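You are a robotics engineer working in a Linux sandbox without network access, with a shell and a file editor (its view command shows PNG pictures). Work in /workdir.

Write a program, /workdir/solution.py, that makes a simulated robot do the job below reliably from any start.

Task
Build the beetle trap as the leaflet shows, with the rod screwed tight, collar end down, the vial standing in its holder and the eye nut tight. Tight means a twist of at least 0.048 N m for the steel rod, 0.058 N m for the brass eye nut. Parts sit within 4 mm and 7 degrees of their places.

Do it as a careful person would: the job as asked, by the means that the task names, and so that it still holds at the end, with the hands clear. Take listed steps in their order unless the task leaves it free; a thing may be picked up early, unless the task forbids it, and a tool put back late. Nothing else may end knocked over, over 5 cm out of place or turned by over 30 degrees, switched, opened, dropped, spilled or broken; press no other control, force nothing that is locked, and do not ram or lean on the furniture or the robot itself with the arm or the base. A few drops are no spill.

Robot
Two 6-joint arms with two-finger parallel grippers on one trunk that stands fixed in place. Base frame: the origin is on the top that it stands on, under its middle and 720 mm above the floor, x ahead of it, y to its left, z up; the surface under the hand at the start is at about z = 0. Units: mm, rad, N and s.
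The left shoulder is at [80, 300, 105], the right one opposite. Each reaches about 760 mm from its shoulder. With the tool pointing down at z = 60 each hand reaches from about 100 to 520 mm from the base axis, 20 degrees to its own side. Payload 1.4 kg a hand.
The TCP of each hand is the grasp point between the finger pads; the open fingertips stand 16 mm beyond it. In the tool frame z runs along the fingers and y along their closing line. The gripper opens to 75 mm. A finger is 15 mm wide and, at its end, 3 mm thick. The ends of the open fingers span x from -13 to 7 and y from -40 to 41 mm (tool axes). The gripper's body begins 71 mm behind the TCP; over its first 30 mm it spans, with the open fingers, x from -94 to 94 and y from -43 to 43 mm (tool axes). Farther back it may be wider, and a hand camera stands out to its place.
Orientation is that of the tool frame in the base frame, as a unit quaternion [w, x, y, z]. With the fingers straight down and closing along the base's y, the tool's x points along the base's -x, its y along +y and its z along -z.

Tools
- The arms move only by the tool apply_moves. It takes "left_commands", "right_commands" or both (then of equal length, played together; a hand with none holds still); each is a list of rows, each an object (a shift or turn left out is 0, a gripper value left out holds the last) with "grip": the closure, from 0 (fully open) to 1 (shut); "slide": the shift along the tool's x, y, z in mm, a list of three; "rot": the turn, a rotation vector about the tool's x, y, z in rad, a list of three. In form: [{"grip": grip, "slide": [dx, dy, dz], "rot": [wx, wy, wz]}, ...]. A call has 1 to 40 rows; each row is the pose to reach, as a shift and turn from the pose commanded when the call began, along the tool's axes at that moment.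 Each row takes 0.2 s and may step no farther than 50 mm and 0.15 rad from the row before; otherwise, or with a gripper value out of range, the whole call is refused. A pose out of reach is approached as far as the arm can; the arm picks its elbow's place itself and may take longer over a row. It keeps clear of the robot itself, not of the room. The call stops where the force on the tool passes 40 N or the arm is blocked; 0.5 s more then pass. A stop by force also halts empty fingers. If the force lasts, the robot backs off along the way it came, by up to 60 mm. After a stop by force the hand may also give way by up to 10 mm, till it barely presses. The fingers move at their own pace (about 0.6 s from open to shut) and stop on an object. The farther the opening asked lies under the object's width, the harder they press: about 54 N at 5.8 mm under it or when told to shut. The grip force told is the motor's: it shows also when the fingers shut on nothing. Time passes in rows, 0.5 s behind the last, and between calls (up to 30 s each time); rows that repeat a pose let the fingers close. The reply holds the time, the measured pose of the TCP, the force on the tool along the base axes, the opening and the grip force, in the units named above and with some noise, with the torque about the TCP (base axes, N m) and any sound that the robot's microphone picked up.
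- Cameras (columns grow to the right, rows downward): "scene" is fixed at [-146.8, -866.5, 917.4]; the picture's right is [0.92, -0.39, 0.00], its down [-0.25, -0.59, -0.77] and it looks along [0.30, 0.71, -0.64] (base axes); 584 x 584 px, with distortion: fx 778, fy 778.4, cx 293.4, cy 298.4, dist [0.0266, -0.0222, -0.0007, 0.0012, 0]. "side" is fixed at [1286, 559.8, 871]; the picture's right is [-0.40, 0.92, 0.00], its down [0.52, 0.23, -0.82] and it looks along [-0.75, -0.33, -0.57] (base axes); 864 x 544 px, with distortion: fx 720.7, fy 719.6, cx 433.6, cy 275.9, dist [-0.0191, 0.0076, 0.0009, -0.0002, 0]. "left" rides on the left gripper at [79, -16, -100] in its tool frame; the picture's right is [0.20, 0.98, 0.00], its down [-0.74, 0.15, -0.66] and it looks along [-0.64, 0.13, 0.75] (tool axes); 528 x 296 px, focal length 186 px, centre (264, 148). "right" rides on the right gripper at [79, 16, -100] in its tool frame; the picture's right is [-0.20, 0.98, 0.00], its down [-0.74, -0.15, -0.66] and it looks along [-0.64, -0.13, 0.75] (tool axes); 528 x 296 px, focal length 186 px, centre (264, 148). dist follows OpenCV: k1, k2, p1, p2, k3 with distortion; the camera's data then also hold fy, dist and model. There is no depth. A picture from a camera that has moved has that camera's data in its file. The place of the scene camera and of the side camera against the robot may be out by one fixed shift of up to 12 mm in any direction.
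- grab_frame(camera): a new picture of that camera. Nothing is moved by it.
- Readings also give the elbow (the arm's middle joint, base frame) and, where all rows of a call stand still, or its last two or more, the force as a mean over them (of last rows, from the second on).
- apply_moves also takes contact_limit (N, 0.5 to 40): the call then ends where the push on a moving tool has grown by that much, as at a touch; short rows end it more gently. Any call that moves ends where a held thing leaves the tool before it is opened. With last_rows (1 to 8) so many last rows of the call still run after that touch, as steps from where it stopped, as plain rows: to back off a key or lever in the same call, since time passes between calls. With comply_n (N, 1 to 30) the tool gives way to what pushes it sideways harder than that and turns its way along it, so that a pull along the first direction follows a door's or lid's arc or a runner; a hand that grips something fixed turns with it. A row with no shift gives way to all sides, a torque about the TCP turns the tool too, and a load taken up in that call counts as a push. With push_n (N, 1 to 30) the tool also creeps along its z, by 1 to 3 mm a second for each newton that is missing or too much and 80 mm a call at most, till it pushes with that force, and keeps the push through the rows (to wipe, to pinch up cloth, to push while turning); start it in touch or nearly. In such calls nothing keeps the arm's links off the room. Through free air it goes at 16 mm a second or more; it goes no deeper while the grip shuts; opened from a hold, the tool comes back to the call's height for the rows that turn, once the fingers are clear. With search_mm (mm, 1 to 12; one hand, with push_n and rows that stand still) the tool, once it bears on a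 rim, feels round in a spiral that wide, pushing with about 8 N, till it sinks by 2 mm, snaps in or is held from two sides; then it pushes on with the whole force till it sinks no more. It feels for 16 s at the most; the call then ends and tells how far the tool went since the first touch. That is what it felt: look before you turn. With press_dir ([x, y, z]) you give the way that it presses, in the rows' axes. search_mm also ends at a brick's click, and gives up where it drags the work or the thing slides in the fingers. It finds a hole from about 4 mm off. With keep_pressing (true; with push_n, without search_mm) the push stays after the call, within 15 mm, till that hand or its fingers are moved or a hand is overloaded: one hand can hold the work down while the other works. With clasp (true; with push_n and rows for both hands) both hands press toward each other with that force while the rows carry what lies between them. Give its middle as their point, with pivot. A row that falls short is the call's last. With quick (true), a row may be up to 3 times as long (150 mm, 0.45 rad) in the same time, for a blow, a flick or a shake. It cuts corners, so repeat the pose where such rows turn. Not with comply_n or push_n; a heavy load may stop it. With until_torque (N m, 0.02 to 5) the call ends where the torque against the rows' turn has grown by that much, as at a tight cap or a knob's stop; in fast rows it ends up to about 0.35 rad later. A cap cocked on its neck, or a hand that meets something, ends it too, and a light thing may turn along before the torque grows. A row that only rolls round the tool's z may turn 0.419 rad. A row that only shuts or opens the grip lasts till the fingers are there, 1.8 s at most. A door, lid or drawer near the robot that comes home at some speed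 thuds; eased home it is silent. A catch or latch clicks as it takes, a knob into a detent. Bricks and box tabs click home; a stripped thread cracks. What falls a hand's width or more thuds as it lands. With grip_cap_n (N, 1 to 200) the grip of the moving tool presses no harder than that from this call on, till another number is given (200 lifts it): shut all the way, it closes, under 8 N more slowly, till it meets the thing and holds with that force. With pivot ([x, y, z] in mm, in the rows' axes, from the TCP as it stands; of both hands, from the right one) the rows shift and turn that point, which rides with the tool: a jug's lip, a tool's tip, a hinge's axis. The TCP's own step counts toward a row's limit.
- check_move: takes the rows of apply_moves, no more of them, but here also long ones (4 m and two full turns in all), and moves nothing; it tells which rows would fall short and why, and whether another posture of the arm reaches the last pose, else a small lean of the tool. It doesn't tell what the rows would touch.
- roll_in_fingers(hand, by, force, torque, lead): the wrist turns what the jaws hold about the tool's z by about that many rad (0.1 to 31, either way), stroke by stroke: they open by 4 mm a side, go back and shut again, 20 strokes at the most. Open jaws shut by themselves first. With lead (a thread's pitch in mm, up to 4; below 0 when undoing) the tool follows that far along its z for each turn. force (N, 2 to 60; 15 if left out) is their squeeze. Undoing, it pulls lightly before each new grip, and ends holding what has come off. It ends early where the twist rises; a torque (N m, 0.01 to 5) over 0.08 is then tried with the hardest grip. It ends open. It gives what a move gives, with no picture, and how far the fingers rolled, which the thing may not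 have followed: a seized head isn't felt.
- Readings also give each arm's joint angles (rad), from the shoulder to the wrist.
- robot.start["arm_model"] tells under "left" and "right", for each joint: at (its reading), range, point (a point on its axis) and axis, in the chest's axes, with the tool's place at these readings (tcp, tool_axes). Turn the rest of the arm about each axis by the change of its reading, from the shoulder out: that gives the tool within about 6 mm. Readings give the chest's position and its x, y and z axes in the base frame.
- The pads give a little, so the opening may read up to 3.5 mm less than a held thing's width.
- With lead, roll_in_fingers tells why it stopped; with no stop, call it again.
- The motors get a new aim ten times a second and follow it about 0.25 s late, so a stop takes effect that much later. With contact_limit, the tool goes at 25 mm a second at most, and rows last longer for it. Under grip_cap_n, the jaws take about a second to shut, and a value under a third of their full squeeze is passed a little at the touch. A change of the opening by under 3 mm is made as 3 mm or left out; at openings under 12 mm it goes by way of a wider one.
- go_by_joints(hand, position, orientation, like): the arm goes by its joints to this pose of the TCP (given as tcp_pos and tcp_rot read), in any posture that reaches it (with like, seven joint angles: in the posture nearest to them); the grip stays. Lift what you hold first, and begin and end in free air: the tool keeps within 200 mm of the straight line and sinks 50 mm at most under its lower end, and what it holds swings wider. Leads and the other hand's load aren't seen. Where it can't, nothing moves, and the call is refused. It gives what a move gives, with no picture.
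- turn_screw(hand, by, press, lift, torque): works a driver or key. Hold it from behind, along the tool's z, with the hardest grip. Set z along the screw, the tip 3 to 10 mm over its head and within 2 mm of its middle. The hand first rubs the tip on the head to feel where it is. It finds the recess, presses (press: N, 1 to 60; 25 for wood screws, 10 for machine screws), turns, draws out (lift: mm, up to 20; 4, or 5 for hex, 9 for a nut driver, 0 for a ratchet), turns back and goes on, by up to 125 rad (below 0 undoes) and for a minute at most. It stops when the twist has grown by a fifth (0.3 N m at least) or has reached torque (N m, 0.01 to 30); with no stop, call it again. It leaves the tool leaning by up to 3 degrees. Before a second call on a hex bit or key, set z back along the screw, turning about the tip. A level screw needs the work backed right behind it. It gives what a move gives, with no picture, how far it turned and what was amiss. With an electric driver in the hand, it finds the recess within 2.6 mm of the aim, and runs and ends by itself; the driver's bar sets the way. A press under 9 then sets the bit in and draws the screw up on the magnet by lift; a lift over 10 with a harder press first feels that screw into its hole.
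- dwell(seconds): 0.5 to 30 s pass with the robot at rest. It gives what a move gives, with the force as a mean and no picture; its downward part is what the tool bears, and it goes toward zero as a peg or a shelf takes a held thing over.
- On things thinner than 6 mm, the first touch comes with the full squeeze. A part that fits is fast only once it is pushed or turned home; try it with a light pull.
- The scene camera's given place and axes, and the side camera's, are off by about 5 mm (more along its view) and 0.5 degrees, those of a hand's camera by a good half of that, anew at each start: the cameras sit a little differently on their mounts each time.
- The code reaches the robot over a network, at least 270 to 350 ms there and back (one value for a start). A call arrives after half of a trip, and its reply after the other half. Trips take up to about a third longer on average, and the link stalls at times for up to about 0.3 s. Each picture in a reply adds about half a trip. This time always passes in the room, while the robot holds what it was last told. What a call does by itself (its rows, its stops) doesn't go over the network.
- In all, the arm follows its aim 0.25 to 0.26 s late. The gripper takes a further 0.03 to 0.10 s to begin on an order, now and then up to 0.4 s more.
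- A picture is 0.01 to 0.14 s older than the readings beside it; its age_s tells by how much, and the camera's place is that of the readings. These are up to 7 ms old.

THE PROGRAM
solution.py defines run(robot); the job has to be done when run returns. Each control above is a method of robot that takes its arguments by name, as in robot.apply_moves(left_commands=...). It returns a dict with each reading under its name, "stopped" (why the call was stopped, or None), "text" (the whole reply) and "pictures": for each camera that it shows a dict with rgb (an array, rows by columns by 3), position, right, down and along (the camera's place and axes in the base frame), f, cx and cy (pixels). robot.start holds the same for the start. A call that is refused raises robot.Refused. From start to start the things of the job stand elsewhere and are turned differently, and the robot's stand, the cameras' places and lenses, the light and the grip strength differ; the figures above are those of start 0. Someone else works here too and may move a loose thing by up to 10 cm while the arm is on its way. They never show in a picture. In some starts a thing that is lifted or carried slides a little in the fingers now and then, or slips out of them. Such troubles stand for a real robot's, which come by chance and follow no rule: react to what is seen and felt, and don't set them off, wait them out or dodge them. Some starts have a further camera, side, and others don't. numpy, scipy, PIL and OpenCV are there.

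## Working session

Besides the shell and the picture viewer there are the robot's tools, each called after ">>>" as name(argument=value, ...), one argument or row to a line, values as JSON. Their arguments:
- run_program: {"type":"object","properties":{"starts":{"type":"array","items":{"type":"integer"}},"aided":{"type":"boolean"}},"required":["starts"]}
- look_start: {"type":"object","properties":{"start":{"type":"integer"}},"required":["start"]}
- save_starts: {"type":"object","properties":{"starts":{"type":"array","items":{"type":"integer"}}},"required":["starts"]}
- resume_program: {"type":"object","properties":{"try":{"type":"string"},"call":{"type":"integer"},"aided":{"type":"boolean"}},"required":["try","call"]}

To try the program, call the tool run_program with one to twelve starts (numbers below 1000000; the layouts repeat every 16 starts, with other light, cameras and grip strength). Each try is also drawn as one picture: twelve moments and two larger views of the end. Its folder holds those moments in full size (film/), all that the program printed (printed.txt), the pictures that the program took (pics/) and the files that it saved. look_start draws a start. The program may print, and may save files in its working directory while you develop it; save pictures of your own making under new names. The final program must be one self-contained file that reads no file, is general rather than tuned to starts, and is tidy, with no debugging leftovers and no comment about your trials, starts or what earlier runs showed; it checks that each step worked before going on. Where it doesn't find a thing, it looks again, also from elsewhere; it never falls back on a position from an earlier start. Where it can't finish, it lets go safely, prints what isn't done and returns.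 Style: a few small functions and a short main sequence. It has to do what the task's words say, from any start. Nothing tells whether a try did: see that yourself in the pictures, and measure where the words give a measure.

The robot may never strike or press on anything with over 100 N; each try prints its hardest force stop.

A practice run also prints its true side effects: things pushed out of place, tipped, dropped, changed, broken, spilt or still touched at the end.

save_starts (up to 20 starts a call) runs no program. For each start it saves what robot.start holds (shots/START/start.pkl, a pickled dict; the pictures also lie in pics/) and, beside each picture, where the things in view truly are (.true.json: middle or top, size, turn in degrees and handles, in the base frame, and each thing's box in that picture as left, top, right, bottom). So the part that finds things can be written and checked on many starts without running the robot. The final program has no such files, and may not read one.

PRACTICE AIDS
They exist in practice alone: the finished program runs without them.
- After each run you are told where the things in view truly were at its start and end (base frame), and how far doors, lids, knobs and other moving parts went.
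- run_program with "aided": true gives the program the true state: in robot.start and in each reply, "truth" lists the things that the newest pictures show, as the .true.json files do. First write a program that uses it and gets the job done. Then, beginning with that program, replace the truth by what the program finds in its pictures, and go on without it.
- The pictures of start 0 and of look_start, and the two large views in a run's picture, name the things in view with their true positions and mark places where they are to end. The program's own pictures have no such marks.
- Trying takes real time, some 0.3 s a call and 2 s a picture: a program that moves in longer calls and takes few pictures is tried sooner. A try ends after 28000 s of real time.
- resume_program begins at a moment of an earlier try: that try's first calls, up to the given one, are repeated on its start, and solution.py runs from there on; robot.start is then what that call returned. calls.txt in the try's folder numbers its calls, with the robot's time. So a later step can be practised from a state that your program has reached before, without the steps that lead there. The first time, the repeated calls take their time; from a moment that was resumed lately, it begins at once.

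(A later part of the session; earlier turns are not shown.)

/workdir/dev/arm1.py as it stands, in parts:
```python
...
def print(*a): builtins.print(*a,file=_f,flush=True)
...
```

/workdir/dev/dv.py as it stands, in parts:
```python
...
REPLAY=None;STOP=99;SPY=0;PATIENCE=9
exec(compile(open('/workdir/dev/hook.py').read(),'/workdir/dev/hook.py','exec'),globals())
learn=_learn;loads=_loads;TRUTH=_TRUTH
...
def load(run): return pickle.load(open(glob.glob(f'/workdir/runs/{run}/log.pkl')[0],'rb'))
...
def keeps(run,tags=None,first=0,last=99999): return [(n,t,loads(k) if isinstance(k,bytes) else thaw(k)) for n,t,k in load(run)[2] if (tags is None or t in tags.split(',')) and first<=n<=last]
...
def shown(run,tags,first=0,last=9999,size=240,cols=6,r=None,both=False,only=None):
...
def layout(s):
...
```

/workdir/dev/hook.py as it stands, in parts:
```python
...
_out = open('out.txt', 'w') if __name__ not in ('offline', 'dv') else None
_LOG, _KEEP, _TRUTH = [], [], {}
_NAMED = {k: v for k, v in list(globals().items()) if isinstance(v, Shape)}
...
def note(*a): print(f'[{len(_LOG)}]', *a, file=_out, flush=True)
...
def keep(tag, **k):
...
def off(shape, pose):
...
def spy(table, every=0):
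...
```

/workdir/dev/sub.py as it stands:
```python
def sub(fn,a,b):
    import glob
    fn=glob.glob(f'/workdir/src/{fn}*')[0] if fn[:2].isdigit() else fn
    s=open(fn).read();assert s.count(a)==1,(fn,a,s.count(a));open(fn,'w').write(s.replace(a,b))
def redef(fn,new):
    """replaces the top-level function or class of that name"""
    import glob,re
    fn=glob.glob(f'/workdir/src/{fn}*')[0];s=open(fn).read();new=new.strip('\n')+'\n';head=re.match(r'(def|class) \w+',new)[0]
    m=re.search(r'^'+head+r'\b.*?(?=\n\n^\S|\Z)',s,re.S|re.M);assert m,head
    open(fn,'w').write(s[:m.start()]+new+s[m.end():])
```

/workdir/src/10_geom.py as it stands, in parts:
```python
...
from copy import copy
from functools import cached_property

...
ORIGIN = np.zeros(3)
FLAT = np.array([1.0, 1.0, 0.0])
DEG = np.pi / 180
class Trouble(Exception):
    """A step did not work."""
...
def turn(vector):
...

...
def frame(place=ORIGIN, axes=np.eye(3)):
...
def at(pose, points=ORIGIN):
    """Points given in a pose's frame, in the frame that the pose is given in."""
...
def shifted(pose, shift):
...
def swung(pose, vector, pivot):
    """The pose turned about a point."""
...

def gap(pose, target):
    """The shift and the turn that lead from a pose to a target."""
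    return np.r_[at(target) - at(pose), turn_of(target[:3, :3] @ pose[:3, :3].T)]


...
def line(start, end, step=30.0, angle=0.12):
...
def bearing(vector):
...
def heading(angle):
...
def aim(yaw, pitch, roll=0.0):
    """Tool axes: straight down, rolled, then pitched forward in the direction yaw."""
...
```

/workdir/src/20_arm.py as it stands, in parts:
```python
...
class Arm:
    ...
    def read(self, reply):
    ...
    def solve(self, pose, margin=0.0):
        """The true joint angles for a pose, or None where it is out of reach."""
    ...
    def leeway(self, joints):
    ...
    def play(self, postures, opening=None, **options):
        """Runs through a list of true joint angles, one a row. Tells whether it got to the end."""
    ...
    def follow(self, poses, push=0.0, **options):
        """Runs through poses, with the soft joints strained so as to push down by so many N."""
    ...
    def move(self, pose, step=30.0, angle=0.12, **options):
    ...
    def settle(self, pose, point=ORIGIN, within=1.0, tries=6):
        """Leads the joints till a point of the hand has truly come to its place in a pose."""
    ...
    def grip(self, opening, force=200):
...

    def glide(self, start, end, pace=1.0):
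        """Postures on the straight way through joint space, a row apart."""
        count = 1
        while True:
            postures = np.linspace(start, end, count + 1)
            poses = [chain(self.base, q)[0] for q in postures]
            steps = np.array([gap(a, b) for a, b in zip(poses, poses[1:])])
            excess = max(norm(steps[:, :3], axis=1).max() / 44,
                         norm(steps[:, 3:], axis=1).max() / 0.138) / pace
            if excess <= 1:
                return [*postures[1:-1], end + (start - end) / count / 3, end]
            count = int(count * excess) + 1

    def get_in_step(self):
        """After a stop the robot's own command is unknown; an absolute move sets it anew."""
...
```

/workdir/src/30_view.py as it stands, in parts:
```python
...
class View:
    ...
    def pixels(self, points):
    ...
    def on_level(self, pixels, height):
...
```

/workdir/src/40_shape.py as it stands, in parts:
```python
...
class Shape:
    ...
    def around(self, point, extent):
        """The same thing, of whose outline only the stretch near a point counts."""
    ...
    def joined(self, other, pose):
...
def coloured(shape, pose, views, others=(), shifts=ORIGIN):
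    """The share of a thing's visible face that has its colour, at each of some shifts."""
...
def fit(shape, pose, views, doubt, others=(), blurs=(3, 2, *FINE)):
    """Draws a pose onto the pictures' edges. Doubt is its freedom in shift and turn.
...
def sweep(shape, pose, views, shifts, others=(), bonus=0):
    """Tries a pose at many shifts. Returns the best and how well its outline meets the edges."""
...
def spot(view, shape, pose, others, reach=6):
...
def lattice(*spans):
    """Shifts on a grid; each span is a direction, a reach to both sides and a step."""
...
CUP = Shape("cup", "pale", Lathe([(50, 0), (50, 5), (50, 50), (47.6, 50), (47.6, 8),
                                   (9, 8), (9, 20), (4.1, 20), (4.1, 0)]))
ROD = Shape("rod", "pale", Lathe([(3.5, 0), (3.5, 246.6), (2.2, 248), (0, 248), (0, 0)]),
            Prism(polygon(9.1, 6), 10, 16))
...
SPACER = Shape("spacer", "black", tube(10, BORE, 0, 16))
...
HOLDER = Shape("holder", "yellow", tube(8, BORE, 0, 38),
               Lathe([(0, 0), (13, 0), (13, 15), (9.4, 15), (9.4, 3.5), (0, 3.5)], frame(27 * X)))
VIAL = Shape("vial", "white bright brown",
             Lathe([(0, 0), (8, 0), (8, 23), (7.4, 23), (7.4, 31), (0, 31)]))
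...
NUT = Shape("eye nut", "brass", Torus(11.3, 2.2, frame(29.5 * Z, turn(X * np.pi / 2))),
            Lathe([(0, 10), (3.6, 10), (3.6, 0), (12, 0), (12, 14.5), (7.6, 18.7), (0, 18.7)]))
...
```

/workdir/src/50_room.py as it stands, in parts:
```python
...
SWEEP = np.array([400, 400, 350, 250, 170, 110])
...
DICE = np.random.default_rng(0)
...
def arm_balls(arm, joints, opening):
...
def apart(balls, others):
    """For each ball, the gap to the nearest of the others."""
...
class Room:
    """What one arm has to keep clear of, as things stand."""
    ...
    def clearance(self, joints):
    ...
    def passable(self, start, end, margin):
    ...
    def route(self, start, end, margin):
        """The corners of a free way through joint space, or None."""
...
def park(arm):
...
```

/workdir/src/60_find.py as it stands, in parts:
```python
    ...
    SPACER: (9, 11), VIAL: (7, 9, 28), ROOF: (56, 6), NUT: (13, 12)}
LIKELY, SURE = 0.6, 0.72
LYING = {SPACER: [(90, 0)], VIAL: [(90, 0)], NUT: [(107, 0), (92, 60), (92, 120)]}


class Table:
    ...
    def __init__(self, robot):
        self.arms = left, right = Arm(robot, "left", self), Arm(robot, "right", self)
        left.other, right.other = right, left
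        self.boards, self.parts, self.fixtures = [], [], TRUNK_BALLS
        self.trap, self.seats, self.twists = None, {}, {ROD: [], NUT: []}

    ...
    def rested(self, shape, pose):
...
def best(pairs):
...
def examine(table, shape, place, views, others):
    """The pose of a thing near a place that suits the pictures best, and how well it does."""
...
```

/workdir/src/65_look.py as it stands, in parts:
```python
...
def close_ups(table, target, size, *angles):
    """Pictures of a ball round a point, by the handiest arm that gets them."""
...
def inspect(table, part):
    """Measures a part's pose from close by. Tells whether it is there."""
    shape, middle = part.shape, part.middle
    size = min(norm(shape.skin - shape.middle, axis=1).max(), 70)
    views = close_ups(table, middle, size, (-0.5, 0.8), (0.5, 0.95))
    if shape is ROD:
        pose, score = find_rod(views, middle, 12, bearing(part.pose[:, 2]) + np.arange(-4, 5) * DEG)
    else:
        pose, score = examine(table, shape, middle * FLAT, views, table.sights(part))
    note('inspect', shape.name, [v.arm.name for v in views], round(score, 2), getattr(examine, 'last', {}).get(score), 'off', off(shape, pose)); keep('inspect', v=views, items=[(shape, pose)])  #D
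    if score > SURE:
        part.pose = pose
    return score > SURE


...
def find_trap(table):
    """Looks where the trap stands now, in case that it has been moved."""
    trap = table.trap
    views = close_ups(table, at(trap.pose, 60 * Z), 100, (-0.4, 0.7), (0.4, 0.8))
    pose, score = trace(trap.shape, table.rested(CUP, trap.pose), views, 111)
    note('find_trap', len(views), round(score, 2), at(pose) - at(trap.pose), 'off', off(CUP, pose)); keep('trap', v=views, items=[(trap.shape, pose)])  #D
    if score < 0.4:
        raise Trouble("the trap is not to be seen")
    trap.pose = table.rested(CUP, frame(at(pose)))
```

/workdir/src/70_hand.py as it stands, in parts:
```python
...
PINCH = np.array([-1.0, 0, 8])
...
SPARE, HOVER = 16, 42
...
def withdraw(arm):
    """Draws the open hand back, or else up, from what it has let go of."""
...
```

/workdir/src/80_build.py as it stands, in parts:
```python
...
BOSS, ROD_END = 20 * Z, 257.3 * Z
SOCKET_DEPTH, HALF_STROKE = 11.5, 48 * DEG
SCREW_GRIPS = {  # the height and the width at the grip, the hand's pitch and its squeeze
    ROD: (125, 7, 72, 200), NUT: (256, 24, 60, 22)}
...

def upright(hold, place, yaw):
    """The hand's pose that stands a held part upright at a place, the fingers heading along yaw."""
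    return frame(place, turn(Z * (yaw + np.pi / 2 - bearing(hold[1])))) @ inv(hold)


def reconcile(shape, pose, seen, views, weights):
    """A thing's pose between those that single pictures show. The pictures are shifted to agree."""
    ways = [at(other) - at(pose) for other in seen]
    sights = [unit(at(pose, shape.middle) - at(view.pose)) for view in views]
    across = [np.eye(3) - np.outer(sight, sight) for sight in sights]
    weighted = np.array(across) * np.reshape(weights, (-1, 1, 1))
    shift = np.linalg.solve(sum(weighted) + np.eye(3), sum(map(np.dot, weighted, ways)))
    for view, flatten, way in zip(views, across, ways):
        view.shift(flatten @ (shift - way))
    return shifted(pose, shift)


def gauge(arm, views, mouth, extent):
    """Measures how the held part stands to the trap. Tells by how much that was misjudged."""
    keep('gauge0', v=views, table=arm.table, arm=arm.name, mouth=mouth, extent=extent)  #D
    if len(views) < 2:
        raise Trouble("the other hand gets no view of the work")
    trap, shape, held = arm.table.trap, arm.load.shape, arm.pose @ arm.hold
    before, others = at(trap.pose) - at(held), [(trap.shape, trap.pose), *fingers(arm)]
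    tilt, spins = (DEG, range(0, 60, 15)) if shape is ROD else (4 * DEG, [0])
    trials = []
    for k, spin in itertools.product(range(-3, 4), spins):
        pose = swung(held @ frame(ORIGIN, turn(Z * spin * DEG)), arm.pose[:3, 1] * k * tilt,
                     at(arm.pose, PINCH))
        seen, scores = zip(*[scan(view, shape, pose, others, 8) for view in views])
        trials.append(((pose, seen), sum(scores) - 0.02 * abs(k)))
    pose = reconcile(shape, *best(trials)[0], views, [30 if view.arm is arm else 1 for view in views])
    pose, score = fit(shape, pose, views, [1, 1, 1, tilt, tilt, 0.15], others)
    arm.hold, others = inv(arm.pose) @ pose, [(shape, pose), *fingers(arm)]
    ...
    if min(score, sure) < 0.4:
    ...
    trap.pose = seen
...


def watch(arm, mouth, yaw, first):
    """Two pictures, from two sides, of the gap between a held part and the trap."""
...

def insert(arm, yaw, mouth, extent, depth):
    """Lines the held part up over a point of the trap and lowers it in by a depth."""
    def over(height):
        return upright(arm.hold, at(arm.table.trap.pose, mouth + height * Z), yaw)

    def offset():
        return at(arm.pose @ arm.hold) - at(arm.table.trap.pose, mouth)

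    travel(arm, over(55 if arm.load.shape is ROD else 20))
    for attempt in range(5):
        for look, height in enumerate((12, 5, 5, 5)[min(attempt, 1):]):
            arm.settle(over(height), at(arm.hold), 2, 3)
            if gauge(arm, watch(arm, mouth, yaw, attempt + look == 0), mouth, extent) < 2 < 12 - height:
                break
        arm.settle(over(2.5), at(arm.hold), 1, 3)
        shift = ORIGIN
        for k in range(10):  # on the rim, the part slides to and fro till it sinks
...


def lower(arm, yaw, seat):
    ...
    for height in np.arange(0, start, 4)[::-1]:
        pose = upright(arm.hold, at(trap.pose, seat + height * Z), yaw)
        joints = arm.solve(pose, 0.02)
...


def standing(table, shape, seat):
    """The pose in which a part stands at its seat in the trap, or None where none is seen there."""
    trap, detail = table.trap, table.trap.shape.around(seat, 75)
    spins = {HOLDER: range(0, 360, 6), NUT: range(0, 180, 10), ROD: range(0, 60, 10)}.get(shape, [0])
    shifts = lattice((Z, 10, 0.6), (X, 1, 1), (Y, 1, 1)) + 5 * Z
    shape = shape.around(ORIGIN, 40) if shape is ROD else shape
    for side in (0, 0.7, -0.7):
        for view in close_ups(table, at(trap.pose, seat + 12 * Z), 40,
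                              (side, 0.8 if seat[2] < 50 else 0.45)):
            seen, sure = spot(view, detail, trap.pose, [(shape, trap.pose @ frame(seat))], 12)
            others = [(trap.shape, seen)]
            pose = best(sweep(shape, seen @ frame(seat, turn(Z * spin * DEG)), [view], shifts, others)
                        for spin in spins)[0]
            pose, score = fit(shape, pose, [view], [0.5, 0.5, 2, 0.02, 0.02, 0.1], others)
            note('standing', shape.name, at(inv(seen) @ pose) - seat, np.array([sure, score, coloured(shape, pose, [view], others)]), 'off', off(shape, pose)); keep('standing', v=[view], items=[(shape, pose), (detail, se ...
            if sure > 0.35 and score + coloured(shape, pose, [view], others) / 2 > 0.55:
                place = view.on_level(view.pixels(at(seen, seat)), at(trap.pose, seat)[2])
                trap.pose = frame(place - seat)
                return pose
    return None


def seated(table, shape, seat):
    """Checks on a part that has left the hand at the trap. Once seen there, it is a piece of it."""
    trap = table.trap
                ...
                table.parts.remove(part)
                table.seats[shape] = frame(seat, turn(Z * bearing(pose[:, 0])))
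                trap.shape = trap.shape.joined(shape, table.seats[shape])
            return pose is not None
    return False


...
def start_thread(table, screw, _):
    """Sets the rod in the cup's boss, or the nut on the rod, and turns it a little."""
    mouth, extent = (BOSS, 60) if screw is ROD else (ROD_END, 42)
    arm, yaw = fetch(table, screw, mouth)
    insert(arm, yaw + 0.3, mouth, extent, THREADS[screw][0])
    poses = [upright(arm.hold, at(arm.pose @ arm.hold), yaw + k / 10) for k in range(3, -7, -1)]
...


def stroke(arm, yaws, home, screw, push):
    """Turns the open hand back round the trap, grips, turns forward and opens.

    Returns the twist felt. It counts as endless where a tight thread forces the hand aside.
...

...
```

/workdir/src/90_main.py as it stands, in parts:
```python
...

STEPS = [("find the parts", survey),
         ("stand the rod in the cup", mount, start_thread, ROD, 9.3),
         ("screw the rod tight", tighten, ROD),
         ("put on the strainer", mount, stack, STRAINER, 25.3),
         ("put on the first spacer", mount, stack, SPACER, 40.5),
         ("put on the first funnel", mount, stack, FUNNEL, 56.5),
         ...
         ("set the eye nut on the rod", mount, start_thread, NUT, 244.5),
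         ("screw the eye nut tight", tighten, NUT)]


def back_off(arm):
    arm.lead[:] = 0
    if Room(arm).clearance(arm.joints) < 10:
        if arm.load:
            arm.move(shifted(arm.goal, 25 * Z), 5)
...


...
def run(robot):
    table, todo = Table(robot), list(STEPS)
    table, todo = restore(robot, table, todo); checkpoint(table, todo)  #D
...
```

View /workdir/pics/a.png

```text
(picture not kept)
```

```bash
cd /workdir; ls an && W=130 ./lg 030_start5 "stroke\|inspect\|chosen\|gripped\|last look\|reply\|standing\|lowered" | awk -F'[][]' '($2>=84&&$2<=112)||($2>=425&&$2<=500)||($2>=579&&$2<=626)' | sed 's/part.*off/off/;s/\(\.[0-9]\)[0-9]/\1/g' | paste - - | cut -c1-200; grep "stroke" runs/030_start0/out.txt | tail -36 | sed 's/  */ /g;s/stroke //;s/\(\.[0-9]\)[0-9]\([] ]\)/\1\2/g' | paste - -
```

```text
an
[84] gauge rod [0.5 0.4] off 1.8,-0,1.8 t1/0 0.2,1.2,-0.1 t0/0	[90] gauge rod [0.6 0.5] off 1,0.2,0.9 t0/1 0.1,1.1,-0.6 t0/0
[93] feel 0 [0. 0. 0.] [5.5 -3.5 1.4]	[94] feel 1 [-5.5 3.5 -0.] [2.2 -0.5 1.5]
[95] feel 2 [-6. 4.8 -0.] [1.5 -0.0 1.4]	[96] feel 3 [-6. 3.2 -0.] [0.9 -0.6 1.4]
[97] feel 4 [-5.7 5.4 -0.] [0.8 0.0 1.4]	[98] feel 5 [-6. 4.9 -0.] [0.8 0.1 1.4]
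[99] feel 6 [-4.7 3.5 -0.] [1.0 -0.4 1.5]	[100] feel 7 [-6. 6. -0.] [-0.1 0.8 1.4]
[101] feel 8 [-6. 2.5 -0.] [-1.1 0.1 -1.5]	[102] feel 9 [-1.9 3.5 0.] [-0.8 0.3 -4.8]
[103] sunk [-0.3 -1.5 -5.3]	[109] ===== 2 screw the rod tight t 222.8 cpu 41 14:07
[429] feel 0 [0. 0. 0.] [1.0 0.6 -1.1]	[430] feel 1 [-1.0 -0.6 0.] [0.3 -0.0 -1.4]
[431] feel 2 [-2.2 0.1 0.] [-0.1 0.4 -1.4]	[432] feel 3 [-1.9 -1.8 0.] [-0.9 -0.3 -2.0]
[433] feel 4 [0.1 0.0 0.] [-0.7 -0.2 -2.0]	[434] feel 5 [-1.2 -0.1 0.] [-0.8 -0.2 -2.0]
[435] feel 6 [1.6 -1.1 0.] [-0.6 -0.1 -2.2]	[436] feel 7 [1.5 1.5 0.] [0.1 0.6 -3.1]
[437] feel 8 [0.0 -1.7 0.] [-0.1 0.4 -2.9]	[438] feel 9 [3.1 -1.0 0.] [0.2 0.1 -2.9]
[443] gauge spacer [0.5 0.7] off 2.6,0.9,-0.3 t1/179 3.1,0.6,-0.5	[445] feel 0 [0. 0. 0.] [-0.1 -0.4 -7.5]
[446] sunk [-0.5 -0.8 -16.6]	[453] ===== 9 put on the third funnel t 876.3 cpu 78 14:18
[471] gauge funnel [0.6 0.7] off 0.4,1.5,0.8 t1/1 1.5,1.1,1.6 t0/	[475] gauge funnel [0.6 0.7] off 0.6,0.6,-0 t0/1 1.7,1.2,0.8 t0/0
[477] feel 0 [0. 0. 0.] [-0.0 0.5 -1.8]	[478] feel 1 [0.0 -0.5 0.] [-0.0 0.5 -1.9]
[479] feel 2 [-0.7 -0.3 0.] [-0.0 0.5 -1.9]	[480] feel 3 [-0.5 -2.4 0.] [-0.7 -0.7 -2.5]
[481] feel 4 [1.3 -0.2 0.] [-0.5 -0.2 -2.9]	[482] feel 5 [-0.3 -0.3 0.] [-0.7 0.0 -4.9]
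[483] sunk [-1.7 0.8 -16.4]	[489] ===== 10 put on the holder t 941 cpu 82 14:19
[579] gauge roof [0.5 0.6] off -0.8,0.9,-1.2 t1/0 1.6,1.5,-1.5 	[582] gauge roof [0.4 0.5] off -1,1.1,0 t0/1 1.4,1.2,-1 t0/0
[584] feel 0 [0. 0. 0.] [1.5 -1.1 0.1]	[585] feel 1 [-1.5 1.1 -0.] [1.6 -0.9 0.2]
[586] feel 2 [-4.0 2.9 -0.] [0.6 -0.2 0.3]	[587] feel 3 [-4.5 1.6 -0.] [0.7 -0.2 0.3]
[588] feel 4 [-4.1 3.3 -0.] [0.7 -0.0 0.2]	[589] feel 5 [-6. 2.9 -0.] [0.4 0.1 0.1]
[590] feel 6 [-4.3 1.4 -0.] [-0.0 0.5 0.2]	[591] feel 7 [-4.9 3.5 -0.] [-0.1 0.5 0.1]
[592] feel 8 [-6. 0.3 -0.] [-0.6 -0.0 0.0]	[593] feel 9 [-2.4 1.4 -0.] [0.1 0.1 0.1]
[597] gauge roof [0.4 0.5] off -0.6,1.1,0.1 t0/1 1.4,0.8,-0.7 t0/	[601] feel 0 [0. 0. 0.] [1.5 -0.5 -0.0]
[602] feel 1 [-1.5 0.5 0.] [1.5 -0.6 -0.0]	[603] feel 2 [-3.9 1.9 0.] [0.7 -0.0 0.1]
[604] feel 3 [-4.4 0.3 -0.] [0.4 -1. 0.0]	[605] feel 4 [-3.7 2.9 -0.] [0.1 -0.7 0.]
[606] feel 5 [-6. 3.2 -0.] [-2.1 0.9 -3.0]	[607] feel 6 [-1.7 1.0 0.] [-1.1 0.1 -2.8]
[608] feel 7 [-1.3 3.5 0.] [-0.2 0.7 -2.8]	[609] feel 8 [-2.3 0.1 0.] [-0.3 0.3 -3.0]
[610] feel 9 [0.9 0.8 0.] [0.3 -0.1 -2.9]	[614] gauge roof [0.4 0.5] off -0.3,1.1,-0.5 t1/1 1.2,1.3,-0.8 
[616] feel 0 [0. 0. 0.] [2.2 -1.7 -0.1]	[617] feel 1 [-2.2 1.7 0.] [1.0 -0.8 -0.0]
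[618] feel 2 [-4.0 3.3 0.] [-1.1 0.6 -1.2]	[619] feel 3 [-2.7 1.0 0.] [-1.2 0.2 -1.5]
[620] feel 4 [-0.3 2.2 0.] [-0.5 0.5 -2.8]	[621] feel 5 [-1.8 1.3 0.] [-0.8 0.7 -2.8]
[622] feel 6 [0.9 -0.7 0.] [0.1 0.0 -4.0]	[623] sunk [-0.7 0.8 -15.4]
[172] 6.7 5 [ 4.8 0.0 -0.1 ] [-1.7 -3.3 2.8] 0.14	[595] 27.0 0 [-0.5 -0.0 -0.5] [ 0.5 -2.4 0.6] 0.1
[600] 22.0 0 [-0.0 0.6 -0.8] [-1.7 -0.1 2.7] 0.11	[605] 26.8 0 [-0.1 -0.5 -1.0] [-7.7 -3.8 -0.5] 0.11
[611] 22.0 0 [-0.0 -0.1 -0.3] [-7.3 -1.5 -0.1] 0.11	[616] 27.0 0 [-0.6 -0.3 0.3] [-5.3 -0.3 -0.7] 0.03
[621] 22.6 0 [-0.8 -0.7 0.3] [-5.7 -0.8 -0.1] 0.08	[626] 22.6 0 [ 0.1 -1.1 0.5] [ 0.4 -0.6 0.8] 0.05
[631] 22.6 0 [-0.8 -0.6 -0.6] [-6.5 1.1 -0.2] 0.02	[636] 23.2 0 [-0.3 0.5 -0.1 ] [-4.6 -1.8 0. ] 0.09
[641] 22.6 0 [ 0.3 -0.7 -0.4] [-3.5 -0.9 -0.1] 0.06	[646] 23.2 0 [ 0.0 -0.8 -0.7] [-5.1 -0.5 0.7] 0.09
[651] 22.6 0 [-0.0 -0.9 0.0] [-4. -1.1 0.5] 0.1	[656] 23.2 0 [ 0.8 0.0 -0.0] [-7.5 -2. -0.7] 0.09
[661] 22.8 0 [ 0.4 -0.0 0.4] [-3.2 -1.2 -0.1] 0.11	[666] 23.2 0 [ 0.8 -0. 0.1] [-7.7 -2.1 -1.2] 0.11
[671] 22.6 0 [ 0.0 -0.7 0.6] [-5.2 -1.1 0.2] 0.1	[676] 23.0 0 [ 0.5 -0.5 0.3] [-4.8 -0.3 0.6] 0.08
[681] 22.6 0 [ 0.1 -0.1 -0.0] [-3.5 -2. 0.3] 0.11	[686] 23.2 0 [ 0.2 -1.5 0.0] [-6.8 -1. -1.8] 0.13
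[691] 22.6 0 [ 0.9 -0.3 0.3] [-5.9 -2.3 0.1] 0.11	[696] 23.0 0 [ 1.5 -0.3 0.3] [ 1.5 -1.7 2.3] 0.12
[701] 22.6 0 [ 0.6 -1.1 0.9] [-2.8 -1.1 -1. ] 0.08	[706] 23.0 0 [ 2.0 -0.9 0.5] [-6.5 -2.1 -0.1] 0.12
[711] 22.8 0 [-1.6 -2.2 -0.8] [-4.1 -2.2 -0.4] 0.19	[716] 22.8 5 [-1.4 -2.4 -1.3] [ 1.3 -2.6 5.4] 0.09
[717] 22.6 5 [-1.4 -2.4 -1.8] [-2.9 -1.4 0.4] 0.12	[718] 22.6 5 [-0.9 -3.3 -1.9] [-6.2 -2.6 0. ] 0.1
[724] 22.8 5 [-1.1 -1.9 -1.4] [-2.8 -0.5 2.1] 0.13	[725] 23.2 5 [-3.8 -0.6 -2.5] [-4.8 1.3 -0.4] 0.16
[726] 22.0 5 [-5.9 -1.2 -3.9] [-3.5 -1.5 0.9] 0.1	[732] 27.2 5 [-0.5 4.1 -3.5] [-0.9 1.2 0.5] 0.1
[733] 22.6 5 [-1.9 1.7 -7.6] [-1.5 -1.2 2.9] 0.27	[734] 23.4 5 [ 2.5 4.0 -7.9 ] [-5. -0.5 0.8] 0.23
[740] 23.0 5 [-2.1 6.6 -2.1 ] [-0.6 -2.7 8.4] 0.34	[741] 23.4 5 [ 5.9 7.2 -3. ] [ 3.7 -2.3 8.3] 0.16
```

```bash
cd /workdir && ./py - <<'E'
from dv import *
shown('030_start3','inspect,take',548,590,size=200,cols=6,both=True,only=(548,584,589,590,588))
E
```

```text
(no output)
```

View /workdir/pics/a.png

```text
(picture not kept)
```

```bash
cd /workdir && ./py - <<'E'
from dv import *
import dv
K=keeps('030_start3','checkpoint,inspect',500,590)
table=[k for n,t,k in K if t=='checkpoint'][-1]['table']
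for ly in ([(107,0),(92,60),(92,120)],[(107,0),(98,30),(92,60),(92,120),(98,150)],[(107,0),(90,0),(90,36),(90,72),(90,108),(90,144)]):
    LYING[NUT]=ly
    for n,t,k in K:
        if t=='inspect' and k['items'][0][0] is NUT and n in(548,564,584):
            TRUTH.update(k['truth']);t0=time.time()
            p,s=examine(table,NUT,at(k['items'][0][1],NUT.middle)*FLAT,k['v'],[])
            print(n,round(s,2),off(NUT,p),'ring slope',round(np.arcsin(p[2,0])/DEG),round(time.time()-t0,1))
arm=table.arms[0]
for scr,pitches in ((ROD,(66,72,78)),(NUT,(50,60,70))):
  h,w,_,_=SCREW_GRIPS[scr]
  for pitch in pitches:
    o=[]
    for r in (250,275,300,330,370,420,470,520):
        home=arm.foot+r*heading(-.7)
        P=[frame(home+h*Z,aim(-.7+y,pitch*DEG)) for y in np.linspace(HALF_STROKE,-HALF_STROKE,15)]
        o.append((r,sum(arm.solve(p,.06) is not None for p in P),[int(arm.solve(P[i]@frame(-55*Z)) is not None) for i in (7,14)],int(arm.solve(shifted(P[7],45*Z)) is not None)))
    print(scr.name,pitch,*o)
print([round(min(norm((np.array(t['centre'])-a.foot)*FLAT) for a in table.arms)) for s in range(16) for t in layout(s) if t['name'].endswith('cup')])
print([round(max(norm((np.array(t['centre'])-a.foot)*FLAT) for a in table.arms)) for s in range(16) for t in layout(s) if t['name'].endswith('cup')])
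E
```

```text
548 0.66 -4.4,-2.6,0.6 t91/90 ring slope 61 2.2
564 0.65 -3.4,-4.3,-1.1 t89/90 ring slope 62 2.0
584 0.76 -3.7,-2.4,0.7 t88/90 ring slope 63 2.1
548 0.68 -4.0,-2.4,0.0 t93/90 ring slope 37 3.2
564 0.73 -2.7,-3.0,-1.3 t91/90 ring slope 37 3.2
584 0.82 -3.1,-2.4,-0.5 t90/90 ring slope 36 3.4
548 0.7 -3.6,-1.6,0.8 t90/90 ring slope 39 4.0
564 0.69 -3.2,-3.5,-0.9 t90/90 ring slope 67 3.6
584 0.73 -2.6,-2.4,-1.0 t90/90 ring slope 40 3.9
rod 66 (250, 15, [1, 1], 1) (275, 15, [1, 1], 1) (300, 15, [1, 1], 1) (330, 15, [1, 1], 1) (370, 15, [1, 1], 1) (420, 15, [1, 1], 1) (470, 15, [1, 1], 1) (520, 15, [1, 1], 1)
rod 72 (250, 15, [1, 1], 1) (275, 15, [1, 1], 1) (300, 15, [1, 1], 1) (330, 15, [1, 1], 1) (370, 15, [1, 1], 1) (420, 15, [1, 1], 1) (470, 15, [1, 1], 1) (520, 15, [1, 1], 1)
rod 78 (250, 15, [0, 0], 1) (275, 15, [1, 1], 1) (300, 15, [1, 1], 1) (330, 15, [1, 1], 1) (370, 15, [1, 1], 1) (420, 15, [1, 1], 1) (470, 15, [1, 1], 1) (520, 15, [1, 1], 1)
eye nut 50 (250, 15, [1, 0], 1) (275, 15, [1, 0], 1) (300, 15, [1, 0], 1) (330, 15, [1, 0], 1) (370, 15, [1, 1], 1) (420, 15, [1, 1], 1) (470, 15, [1, 0], 1) (520, 9, [1, 0], 0)
eye nut 60 (250, 15, [1, 0], 1) (275, 15, [1, 0], 1) (300, 15, [1, 0], 1) (330, 15, [1, 1], 1) (370, 15, [1, 1], 1) (420, 15, [1, 1], 1) (470, 15, [1, 1], 1) (520, 15, [1, 0], 1)
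eye nut 70 (250, 15, [1, 0], 1) (275, 15, [1, 0], 1) (300, 15, [1, 1], 1) (330, 15, [1, 1], 1) (370, 15, [1, 1], 1) (420, 15, [1, 1], 1) (470, 15, [1, 1], 1) (520, 15, [1, 1], 1)
[330, 404, 311, 335, 296, 407, 385, 389, 370, 304, 386, 307, 349, 403, 396, 344]
[473, 445, 462, 558, 480, 490, 422, 409, 509, 531, 503, 534, 524, 440, 397, 428]
```

```bash
cd /workdir && ./py - <<'E'
import glob,re,collections,numpy as np
F=collections.defaultdict(list);T=collections.defaultdict(list)
for f in glob.glob('runs/030*/out.txt'):
    for l in open(f):
        m=re.search(r'cand (.*?) \[.*?\] \d+ \[(.*?)\] off (\S+)',l)
        if m:
            a,b=map(float,m[2].split());d=np.linalg.norm(eval(m[3]))
            (F if d>12 else T)[m[1]].append(round(a+min(b,.6)/2,2))
for k in T: print(k,'true',sorted(T[k])[:6],'false',sorted(F[k])[-6:])
E
./py - <<'E'
from dv import *
start,L,K=load('030_start2')
table=[loads(k) for n,t,k in K if t=='checkpoint' and n==411][0]['table']
l,r=table.arms
for i in range(432,450):
    n,k,d=L[i]
    if 'left_tcp_pos' in d:
        l.read(d);r.read(d)
        A=arm_balls(l,l.joints,l.opening);B=arm_balls(r,r.joints,r.opening);g=apart(A,B);j=g.argmin();jb=apart(B,A).argmin()
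        print(i+1,n,[x[:5] for x in k],round(g.min()),at(inv(l.pose),A[j,:3]).round(),A[j,3],at(inv(r.pose),B[jb,:3]).round(),B[jb,3],(l.joints/DEG).round())
E
```

```text
funnel true [0.88, 0.9, 0.92, 0.92, 0.92, 0.94] false [0.86]
roof true [1.09, 1.13, 1.15, 1.18] false []
strainer true [0.93, 0.99, 1.03, 1.11] false []
cup true [0.85, 0.86, 0.95, 0.99] false [0.45]
holder true [0.75, 1.07, 1.11, 1.14] false []
spacer true [0.82, 0.91, 0.97, 0.98, 0.98, 1.02] false [0.41, 0.43, 0.53, 0.76]
vial true [1.0, 1.04, 1.11, 1.12] false []
eye nut true [0.85, 0.87, 0.91, 0.93, 0.95, 0.98] false [0.4, 0.4, 0.42, 0.53, 0.56, 0.59]
434 apply_moves ['right'] 24 [ -44.  -68. -166.] 40.0 [-76.  24. -84.] 21.0 [-45. -28.  19.  70.  35. -90.]
437 apply_moves ['right'] 24 [ -44.  -68. -166.] 40.0 [-76.  24. -84.] 21.0 [-46. -28.  19.  70.  35. -90.]
438 apply_moves ['right'] 25 [ -44.  -68. -166.] 40.0 [-76.  24. -84.] 21.0 [-46. -28.  19.  70.  35. -90.]
439 apply_moves ['right'] 25 [ -44.  -68. -166.] 40.0 [-76.  24. -84.] 21.0 [-46. -28.  19.  70.  35. -90.]
440 apply_moves ['right'] 25 [ -44.  -68. -166.] 40.0 [-76.  24. -84.] 21.0 [-46. -28.  19.  70.  35. -90.]
441 apply_moves ['right'] 26 [ -44.  -68. -166.] 40.0 [-76.  24. -84.] 21.0 [-46. -28.  19.  70.  35. -90.]
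442 apply_moves ['right'] 28 [ -44.  -68. -166.] 40.0 [-76.  24. -84.] 21.0 [-46. -28.  19.  70.  35. -90.]
443 apply_moves ['left_'] 26 [ -46.  -68. -166.] 40.0 [-76.  24. -84.] 21.0 [-45. -28.  19.  69.  35. -88.]
444 go_by_joints ['hand', 'orien', 'posit'] 27 [ -46.  -68. -166.] 40.0 [-76.  24. -84.] 21.0 [-45. -28.  19.  69.  35. -88.]
445 apply_moves ['left_'] 26 [ -48.  -68. -166.] 40.0 [-76.  24. -84.] 21.0 [-44. -28.  19.  70.  34. -86.]
446 go_by_joints ['hand', 'orien', 'posit'] 26 [ -48.  -68. -166.] 40.0 [-76.  24. -84.] 21.0 [-44. -27.  19.  70.  34. -86.]
447 apply_moves ['left_'] 26 [ -49.  -68. -166.] 40.0 [-76.  24. -84.] 21.0 [-44. -27.  19.  70.  34. -86.]
448 go_by_joints ['hand', 'orien', 'posit'] 26 [ -49.  -68. -166.] 40.0 [-76.  24. -84.] 21.0 [-44. -27.  19.  70.  34. -86.]
449 apply_moves ['left_'] 26 [ -50.  -68. -166.] 40.0 [-76.  24. -84.] 21.0 [-43. -27.  18.  70.  33. -85.]
450 apply_moves ['right', 'grip_'] 26 [ -50.  -68. -166.] 40.0 [-76.  24. -84.] 21.0 [-43. -27.  18.  70.  33. -85.]
```

```bash
cd /workdir && ./py - <<'E'
from sub import *
sub('60','LIKELY, SURE = 0.6, 0.72','LIKELY, SURE = 0.62, 0.78')
sub('60','''LYING = {SPACER: [(90, 0)], VIAL: [(90, 0)], NUT: [(107, 0), (92, 60), (92, 120)]}''','''LYING = {SPACER: [(90, 0)], VIAL: [(90, 0)],
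         NUT: [(107, 0), (95, 33), (92, 68), (92, 112), (95, 147)]}''')
sub('65','''    if score > SURE:
        part.pose = pose
    return score > SURE''','''    if score > LIKELY:
        part.pose = pose
    return score > LIKELY''')
redef('50','''
def travel(arm, pose):
    """Takes a hand to a pose through free air. Where it gets stuck, it first makes itself room."""
    room, end = Room(arm), arm.solve(pose)
    if end is None:
        raise Trouble(f"the {arm.name} arm can't reach {at(pose).round()}")
    for margin in (24, 16, 10, 10, 10):
        arm.get_in_step()
        corners = [arm.wanted, end]
        if not room.passable(*corners, margin):
            corners = room.route(*corners, margin)
            note('route', margin, None if corners is None else len(corners))  #D
        if corners is not None and arm.play(
                [joints for leg in zip(corners, corners[1:]) for joints in arm.glide(*leg)]):
            return
        arm.get_in_step()
        trials = arm.wanted + DICE.normal(size=(80, 6)) * 12 / SWEEP
        note('! shy', arm.name, margin, corners is None, round(room.clearance(arm.wanted)), round(room.clearance(end)))  #D
        arm.play(arm.glide(arm.wanted, max(trials, key=lambda joints: min(
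            room.clearance(joints), 1000 * arm.leeway(joints)))))
    raise Trouble(f"the {arm.name} arm finds no way to {at(pose).round()}")
''')
sub('20','def glide(self, start, end, pace=1.0):','def glide(self, start, end):')
sub('20','/ 0.138) / pace','/ 0.138)')
redef('80','''
def insert(arm, yaw, mouth, extent, depth):
    """Lines the held part up over a point of the trap and lowers it in by a depth."""
    travel(arm, over(arm, yaw, mouth + (55 if arm.load.shape is ROD else 20) * Z))
    for attempt in range(4):
        for look, height in enumerate((12, 5, 5, 5)[min(attempt, 1):]):
            arm.settle(over(arm, yaw, mouth + height * Z), at(arm.hold), 2, 3)
            views = watch(arm, mouth, yaw, attempt + look == 0)
            if gauge(arm, views, mouth, extent) < 2 and height < 12:
                break
        arm.settle(over(arm, yaw, mouth + 2.5 * Z), at(arm.hold), 1, 3)
        if sinks(arm, yaw, mouth, depth):
            return
        arm.follow([over(arm, yaw, mouth + height * Z) for height in (0, 6, 9)])
    raise Trouble(f"the {arm.load.shape.name} doesn't go on")
''')
sub('80','def insert(','''def sinks(arm, yaw, mouth, depth):
    """Slides the held part to and fro on a rim, pressing lightly. Tells whether it has gone in."""
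    def offset():
        return at(inv(arm.table.trap.pose) @ arm.pose @ arm.hold) - mouth

    shift, lags = -7 * Z, []
    for k in range(1, 13):
        arm.move(over(arm, yaw, mouth + shift), 1.5)
        note('  feel', k - 1, shift, offset())  #D
        lags.append(shift - offset())
        if offset()[2] < -min(3.3, 0.6 * depth):
            arm.move(over(arm, yaw, mouth + offset() * FLAT - max(depth, 9) * Z), 2, push=0.5)
            note('  sunk', offset())  #D
        if offset()[2] < -0.6 * depth:
            return True
        shift = (np.mean(lags, 0) * FLAT + 1.7 * np.sqrt(k - 1) * heading(2.4 * k)
                 + (np.clip(offset()[2], -3, 1) - 7) * Z)
    return False


def insert(''')
sub('80','def reconcile(','''def over(arm, yaw, point):
    return upright(arm.hold, at(arm.table.trap.pose, point), yaw)


def reconcile(''')
sub('80','pose = upright(arm.hold, at(trap.pose, seat + height * Z), yaw)','pose = over(arm, yaw, seat + height * Z)')
redef('80','''
def standing(table, shape, seat):
    """How a part stands at its seat, in the trap's frame, or None where none is seen there."""
    trap, detail, level = table.trap, table.trap.shape.around(seat, 75), seat[2] * Z
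    swings = range(-40, 41, 5) if shape is VIAL else [0]  # the holder is free to turn on the rod
    spins = {HOLDER: range(0, 360, 6), NUT: range(0, 180, 10), ROD: range(0, 60, 10)}.get(shape, [0])
    shifts = lattice((Z, 10, 0.6), (X, 1, 1), (Y, 1, 1)) + 5 * Z
    shape = shape.around(ORIGIN, 40) if shape is ROD else shape
    for side in (0, 0.7, -0.7):
        for view in close_ups(table, at(trap.pose, seat + 12 * Z), 40,
                              (side, 0.8 if seat[2] < 50 else 0.45)):
            seen, sure = best(spot(view, detail, pose, [(shape, pose @ frame(seat))], 12)
                              for pose in spun(trap.pose, swings))
            others = [(trap.shape, seen)]
            pose = best(sweep(shape, pose, [view], shifts, others)
                        for pose in spun(seen @ frame(seat), spins))[0]
            pose, score = fit(shape, pose, [view], [0.5, 0.5, 2, 0.02, 0.02, 0.1], others)
            note('standing', shape.name, at(inv(seen) @ pose) - seat, np.array([sure, score, coloured(shape, pose, [view], others)]), 'off', off(shape, pose)); keep('standing', v=[view], items=[(shape, pose), (detail, seen)], trap=trap, seat=seat)  #D
            if sure > 0.35 and score + coloured(shape, pose, [view], others) / 2 > 0.55:
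                place = view.on_level(view.pixels(at(seen, level)), at(trap.pose, level)[2])
                trap.pose = frame(place - level, turn(Z * bearing(seen[:, 0])))
                return frame(seat, turn(Z * bearing((inv(seen) @ pose)[:, 0])))
    return None
''')
sub('80','''                table.seats[shape] = frame(seat, turn(Z * bearing(pose[:, 0])))
                trap.shape = trap.shape.joined(shape, table.seats[shape])
''','''                table.seats[shape], trap.shape = pose, trap.shape.joined(shape, pose)
''')
sub('10','def gap(','''def spun(pose, degrees):
    """The pose turned about its own z by each of some angles."""
    return [pose @ frame(ORIGIN, turn(Z * angle * DEG)) for angle in degrees]


def gap(''')
sub('80','''    for k, spin in itertools.product(range(-3, 4), spins):
        pose = swung(held @ frame(ORIGIN, turn(Z * spin * DEG)), arm.pose[:3, 1] * k * tilt,
                     at(arm.pose, PINCH))
''','''    for k, pose in itertools.product(range(-3, 4), spun(held, spins)):
        pose = swung(pose, arm.pose[:3, 1] * k * tilt, at(arm.pose, PINCH))
''')
sub('65','trap.pose = table.rested(CUP, frame(at(pose)))','trap.pose = table.rested(CUP, frame(at(pose), trap.pose))')
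s=open('/workdir/src/80_build.py').read()
a=s.index('SOCKET_DEPTH, HALF');b=s.index('\n\ndef upright')
s=s[:a]+'SOCKET_DEPTH = 11.5\n'+s[b:]
s=s.replace('''    mouth, extent = (BOSS, 60) if screw is ROD else (ROD_END, 42)
''','''    mouth, extent, depth = (BOSS, 60, 6.6) if screw is ROD else (ROD_END, 42, 5)
''').replace('THREADS[screw][0]','depth')
open('/workdir/src/80_build.py','w').write(s[:s.index('\n\ndef stroke')])
open('/workdir/src/85_screw.py','w').write('''# ---------------------------------------------------------------- screwing

HALF_STROKE = 48 * DEG


@dataclass
class Screw:
    """Where and how a threaded part is gripped, and how its turning has gone so far."""
    name: str
    height: float
    width: float
    pitch: float
    squeeze: float
    turns_left: float
    tight_twist: float
    twists: tuple = ()

    def grasp(self, place, yaw):
        return frame(place + self.height * Z, aim(yaw, self.pitch)) @ frame(-4 * Z)

    def is_tight(self):
        if self.turns_left > 0.4:
            return False
        rise = np.mean(self.twists[-4:]) - np.median(self.twists)
        return np.isinf(rise) or (self.turns_left < 0 and rise > self.tight_twist)


def stroke(arm, screw, yaws, home):
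    """Turns the open hand back round the trap, grips, turns forward and opens.

    The last strokes press the trap down, so that it resists. The twist counts as endless where a
    tight thread forces the hand aside.
    """
    trap, push = arm.table.trap, 5 if screw.turns_left < 0.6 else 0
    poses = [screw.grasp(at(trap.pose), yaw) for yaw in yaws]
    arm.follow(line(arm.goal, poses[-1])[:-1] + poses[::-1])
    arm.settle(poses[0], within=1.5, tries=2)
    arm.grip(0, screw.squeeze)
    if abs(arm.opening - screw.width) > 4:
        raise Trouble(f"the fingers missed the {screw.name}")
    pinch = at(inv(arm.pose) @ trap.pose, screw.height * Z) * [1, 0, 1]
    poses = list(map(screw.grasp, np.linspace(at(trap.pose), home, len(yaws)), yaws))
    for stage in np.array_split(poses, 3 if push else 1):
        arm.follow(stage, push)
        forced = push and norm((at(arm.pose) - at(stage[-1])) * FLAT) > 8
        screw.twists += (np.inf if forced else arm.twist,)
        screw.turns_left -= np.ptp(yaws) * len(stage) / len(poses) / (2 * np.pi)
        note('  stroke', round(screw.turns_left, 2), arm.opening, push, (at(arm.pose) - at(stage[-1])).round(1), arm.force, arm.twist); push and spy(arm.table)  #D
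        if forced or screw.is_tight():
            break
    if push:
        arm.follow(stage[-1:])
    trap.pose = shifted(trap.pose, (at(arm.pose, pinch) - at(trap.pose)) * FLAT)
    arm.grip(screw.width + 2 * SPARE)


def tighten(table, screw):
    arm, home = table.builder, at(table.trap.pose)
    ahead = bearing(home - arm.foot)
    yaws = [yaw for yaw in ahead + np.linspace(HALF_STROKE, -HALF_STROKE, 15)
            if arm.solve(screw.grasp(home, yaw), 0.06) is not None]
    park(arm.other)
    arm.grip(screw.width + 2 * SPARE)
    travel(arm, screw.grasp(home, ahead) @ frame(-55 * Z))
    arm.move(screw.grasp(home, ahead), 12)
    while not screw.is_tight() and screw.turns_left > -2:
        stroke(arm, screw, yaws, home)
    note('tightened', screw.name, round(screw.turns_left, 2), np.median(screw.twists), np.array(screw.twists[-9:]))  #D
    withdraw(arm)
    find_trap(table)
    if not screw.is_tight():
        print(f"The {screw.name} was not felt to come tight.")
''')
sub('10','from functools','from dataclasses import dataclass\nfrom functools')
sub('60','self.trap, self.seats, self.twists = None, {}, {ROD: [], NUT: []}','self.trap, self.seats = None, {}')
sub('90','tighten, ROD)','tighten, Screw("rod", 125, 7, 72 * DEG, 200, 3.1, 0.05))')
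sub('90','tighten, NUT)','tighten, Screw("eye nut", 256, 24, 60 * DEG, 22, 6.75, 0.11))')
E
grep -n "travel(" src/*.py | grep -v "def " | cut -c1-140; SPY=1 PAT=3 ./mk - ; ./py -c "from dv import *"
```

```text
src/50_room.py:189:        travel(arm, chain(arm.base, joints)[0])
src/50_room.py:198:            travel(arm, pose)
src/70_hand.py:78:    travel(arm, shifted(grasp, HOVER * Z))
src/70_hand.py:141:    travel(arm, shifted(pose, 20 * Z))
src/80_build.py:87:    travel(arm, over(arm, yaw, mouth + (55 if arm.load.shape is ROD else 20) * Z))
src/85_screw.py:64:    travel(arm, screw.grasp(home, ahead) @ frame(-55 * Z))
```

```bash
cd /workdir && ./py - <<'E'
from sub import *
s=open('/workdir/src/90_main.py').read()
a=s.index('STEPS = [');b=s.index('\n\n\ndef back_off')
body=s[a:b].replace('STEPS = [','    return [').replace('\n         (','\n            (')
open('/workdir/src/90_main.py','w').write(s[:a]+'\ndef steps():\n    """The leaflet\'s steps. The number behind a part is the height of its seat."""\n'+body+s[b:].replace('list(STEPS)','steps()'))
sub('/workdir/dev/hook.py','_LOG, _KEEP, _TRUTH = [], [], {}','_LOG, _KEEP, _TRUTH, STEPS = [], [], {}, steps()')
E
SPY=1 PAT=3 ./mk - ; ./py -c "from dv import *"
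```

```text
(no output)
```

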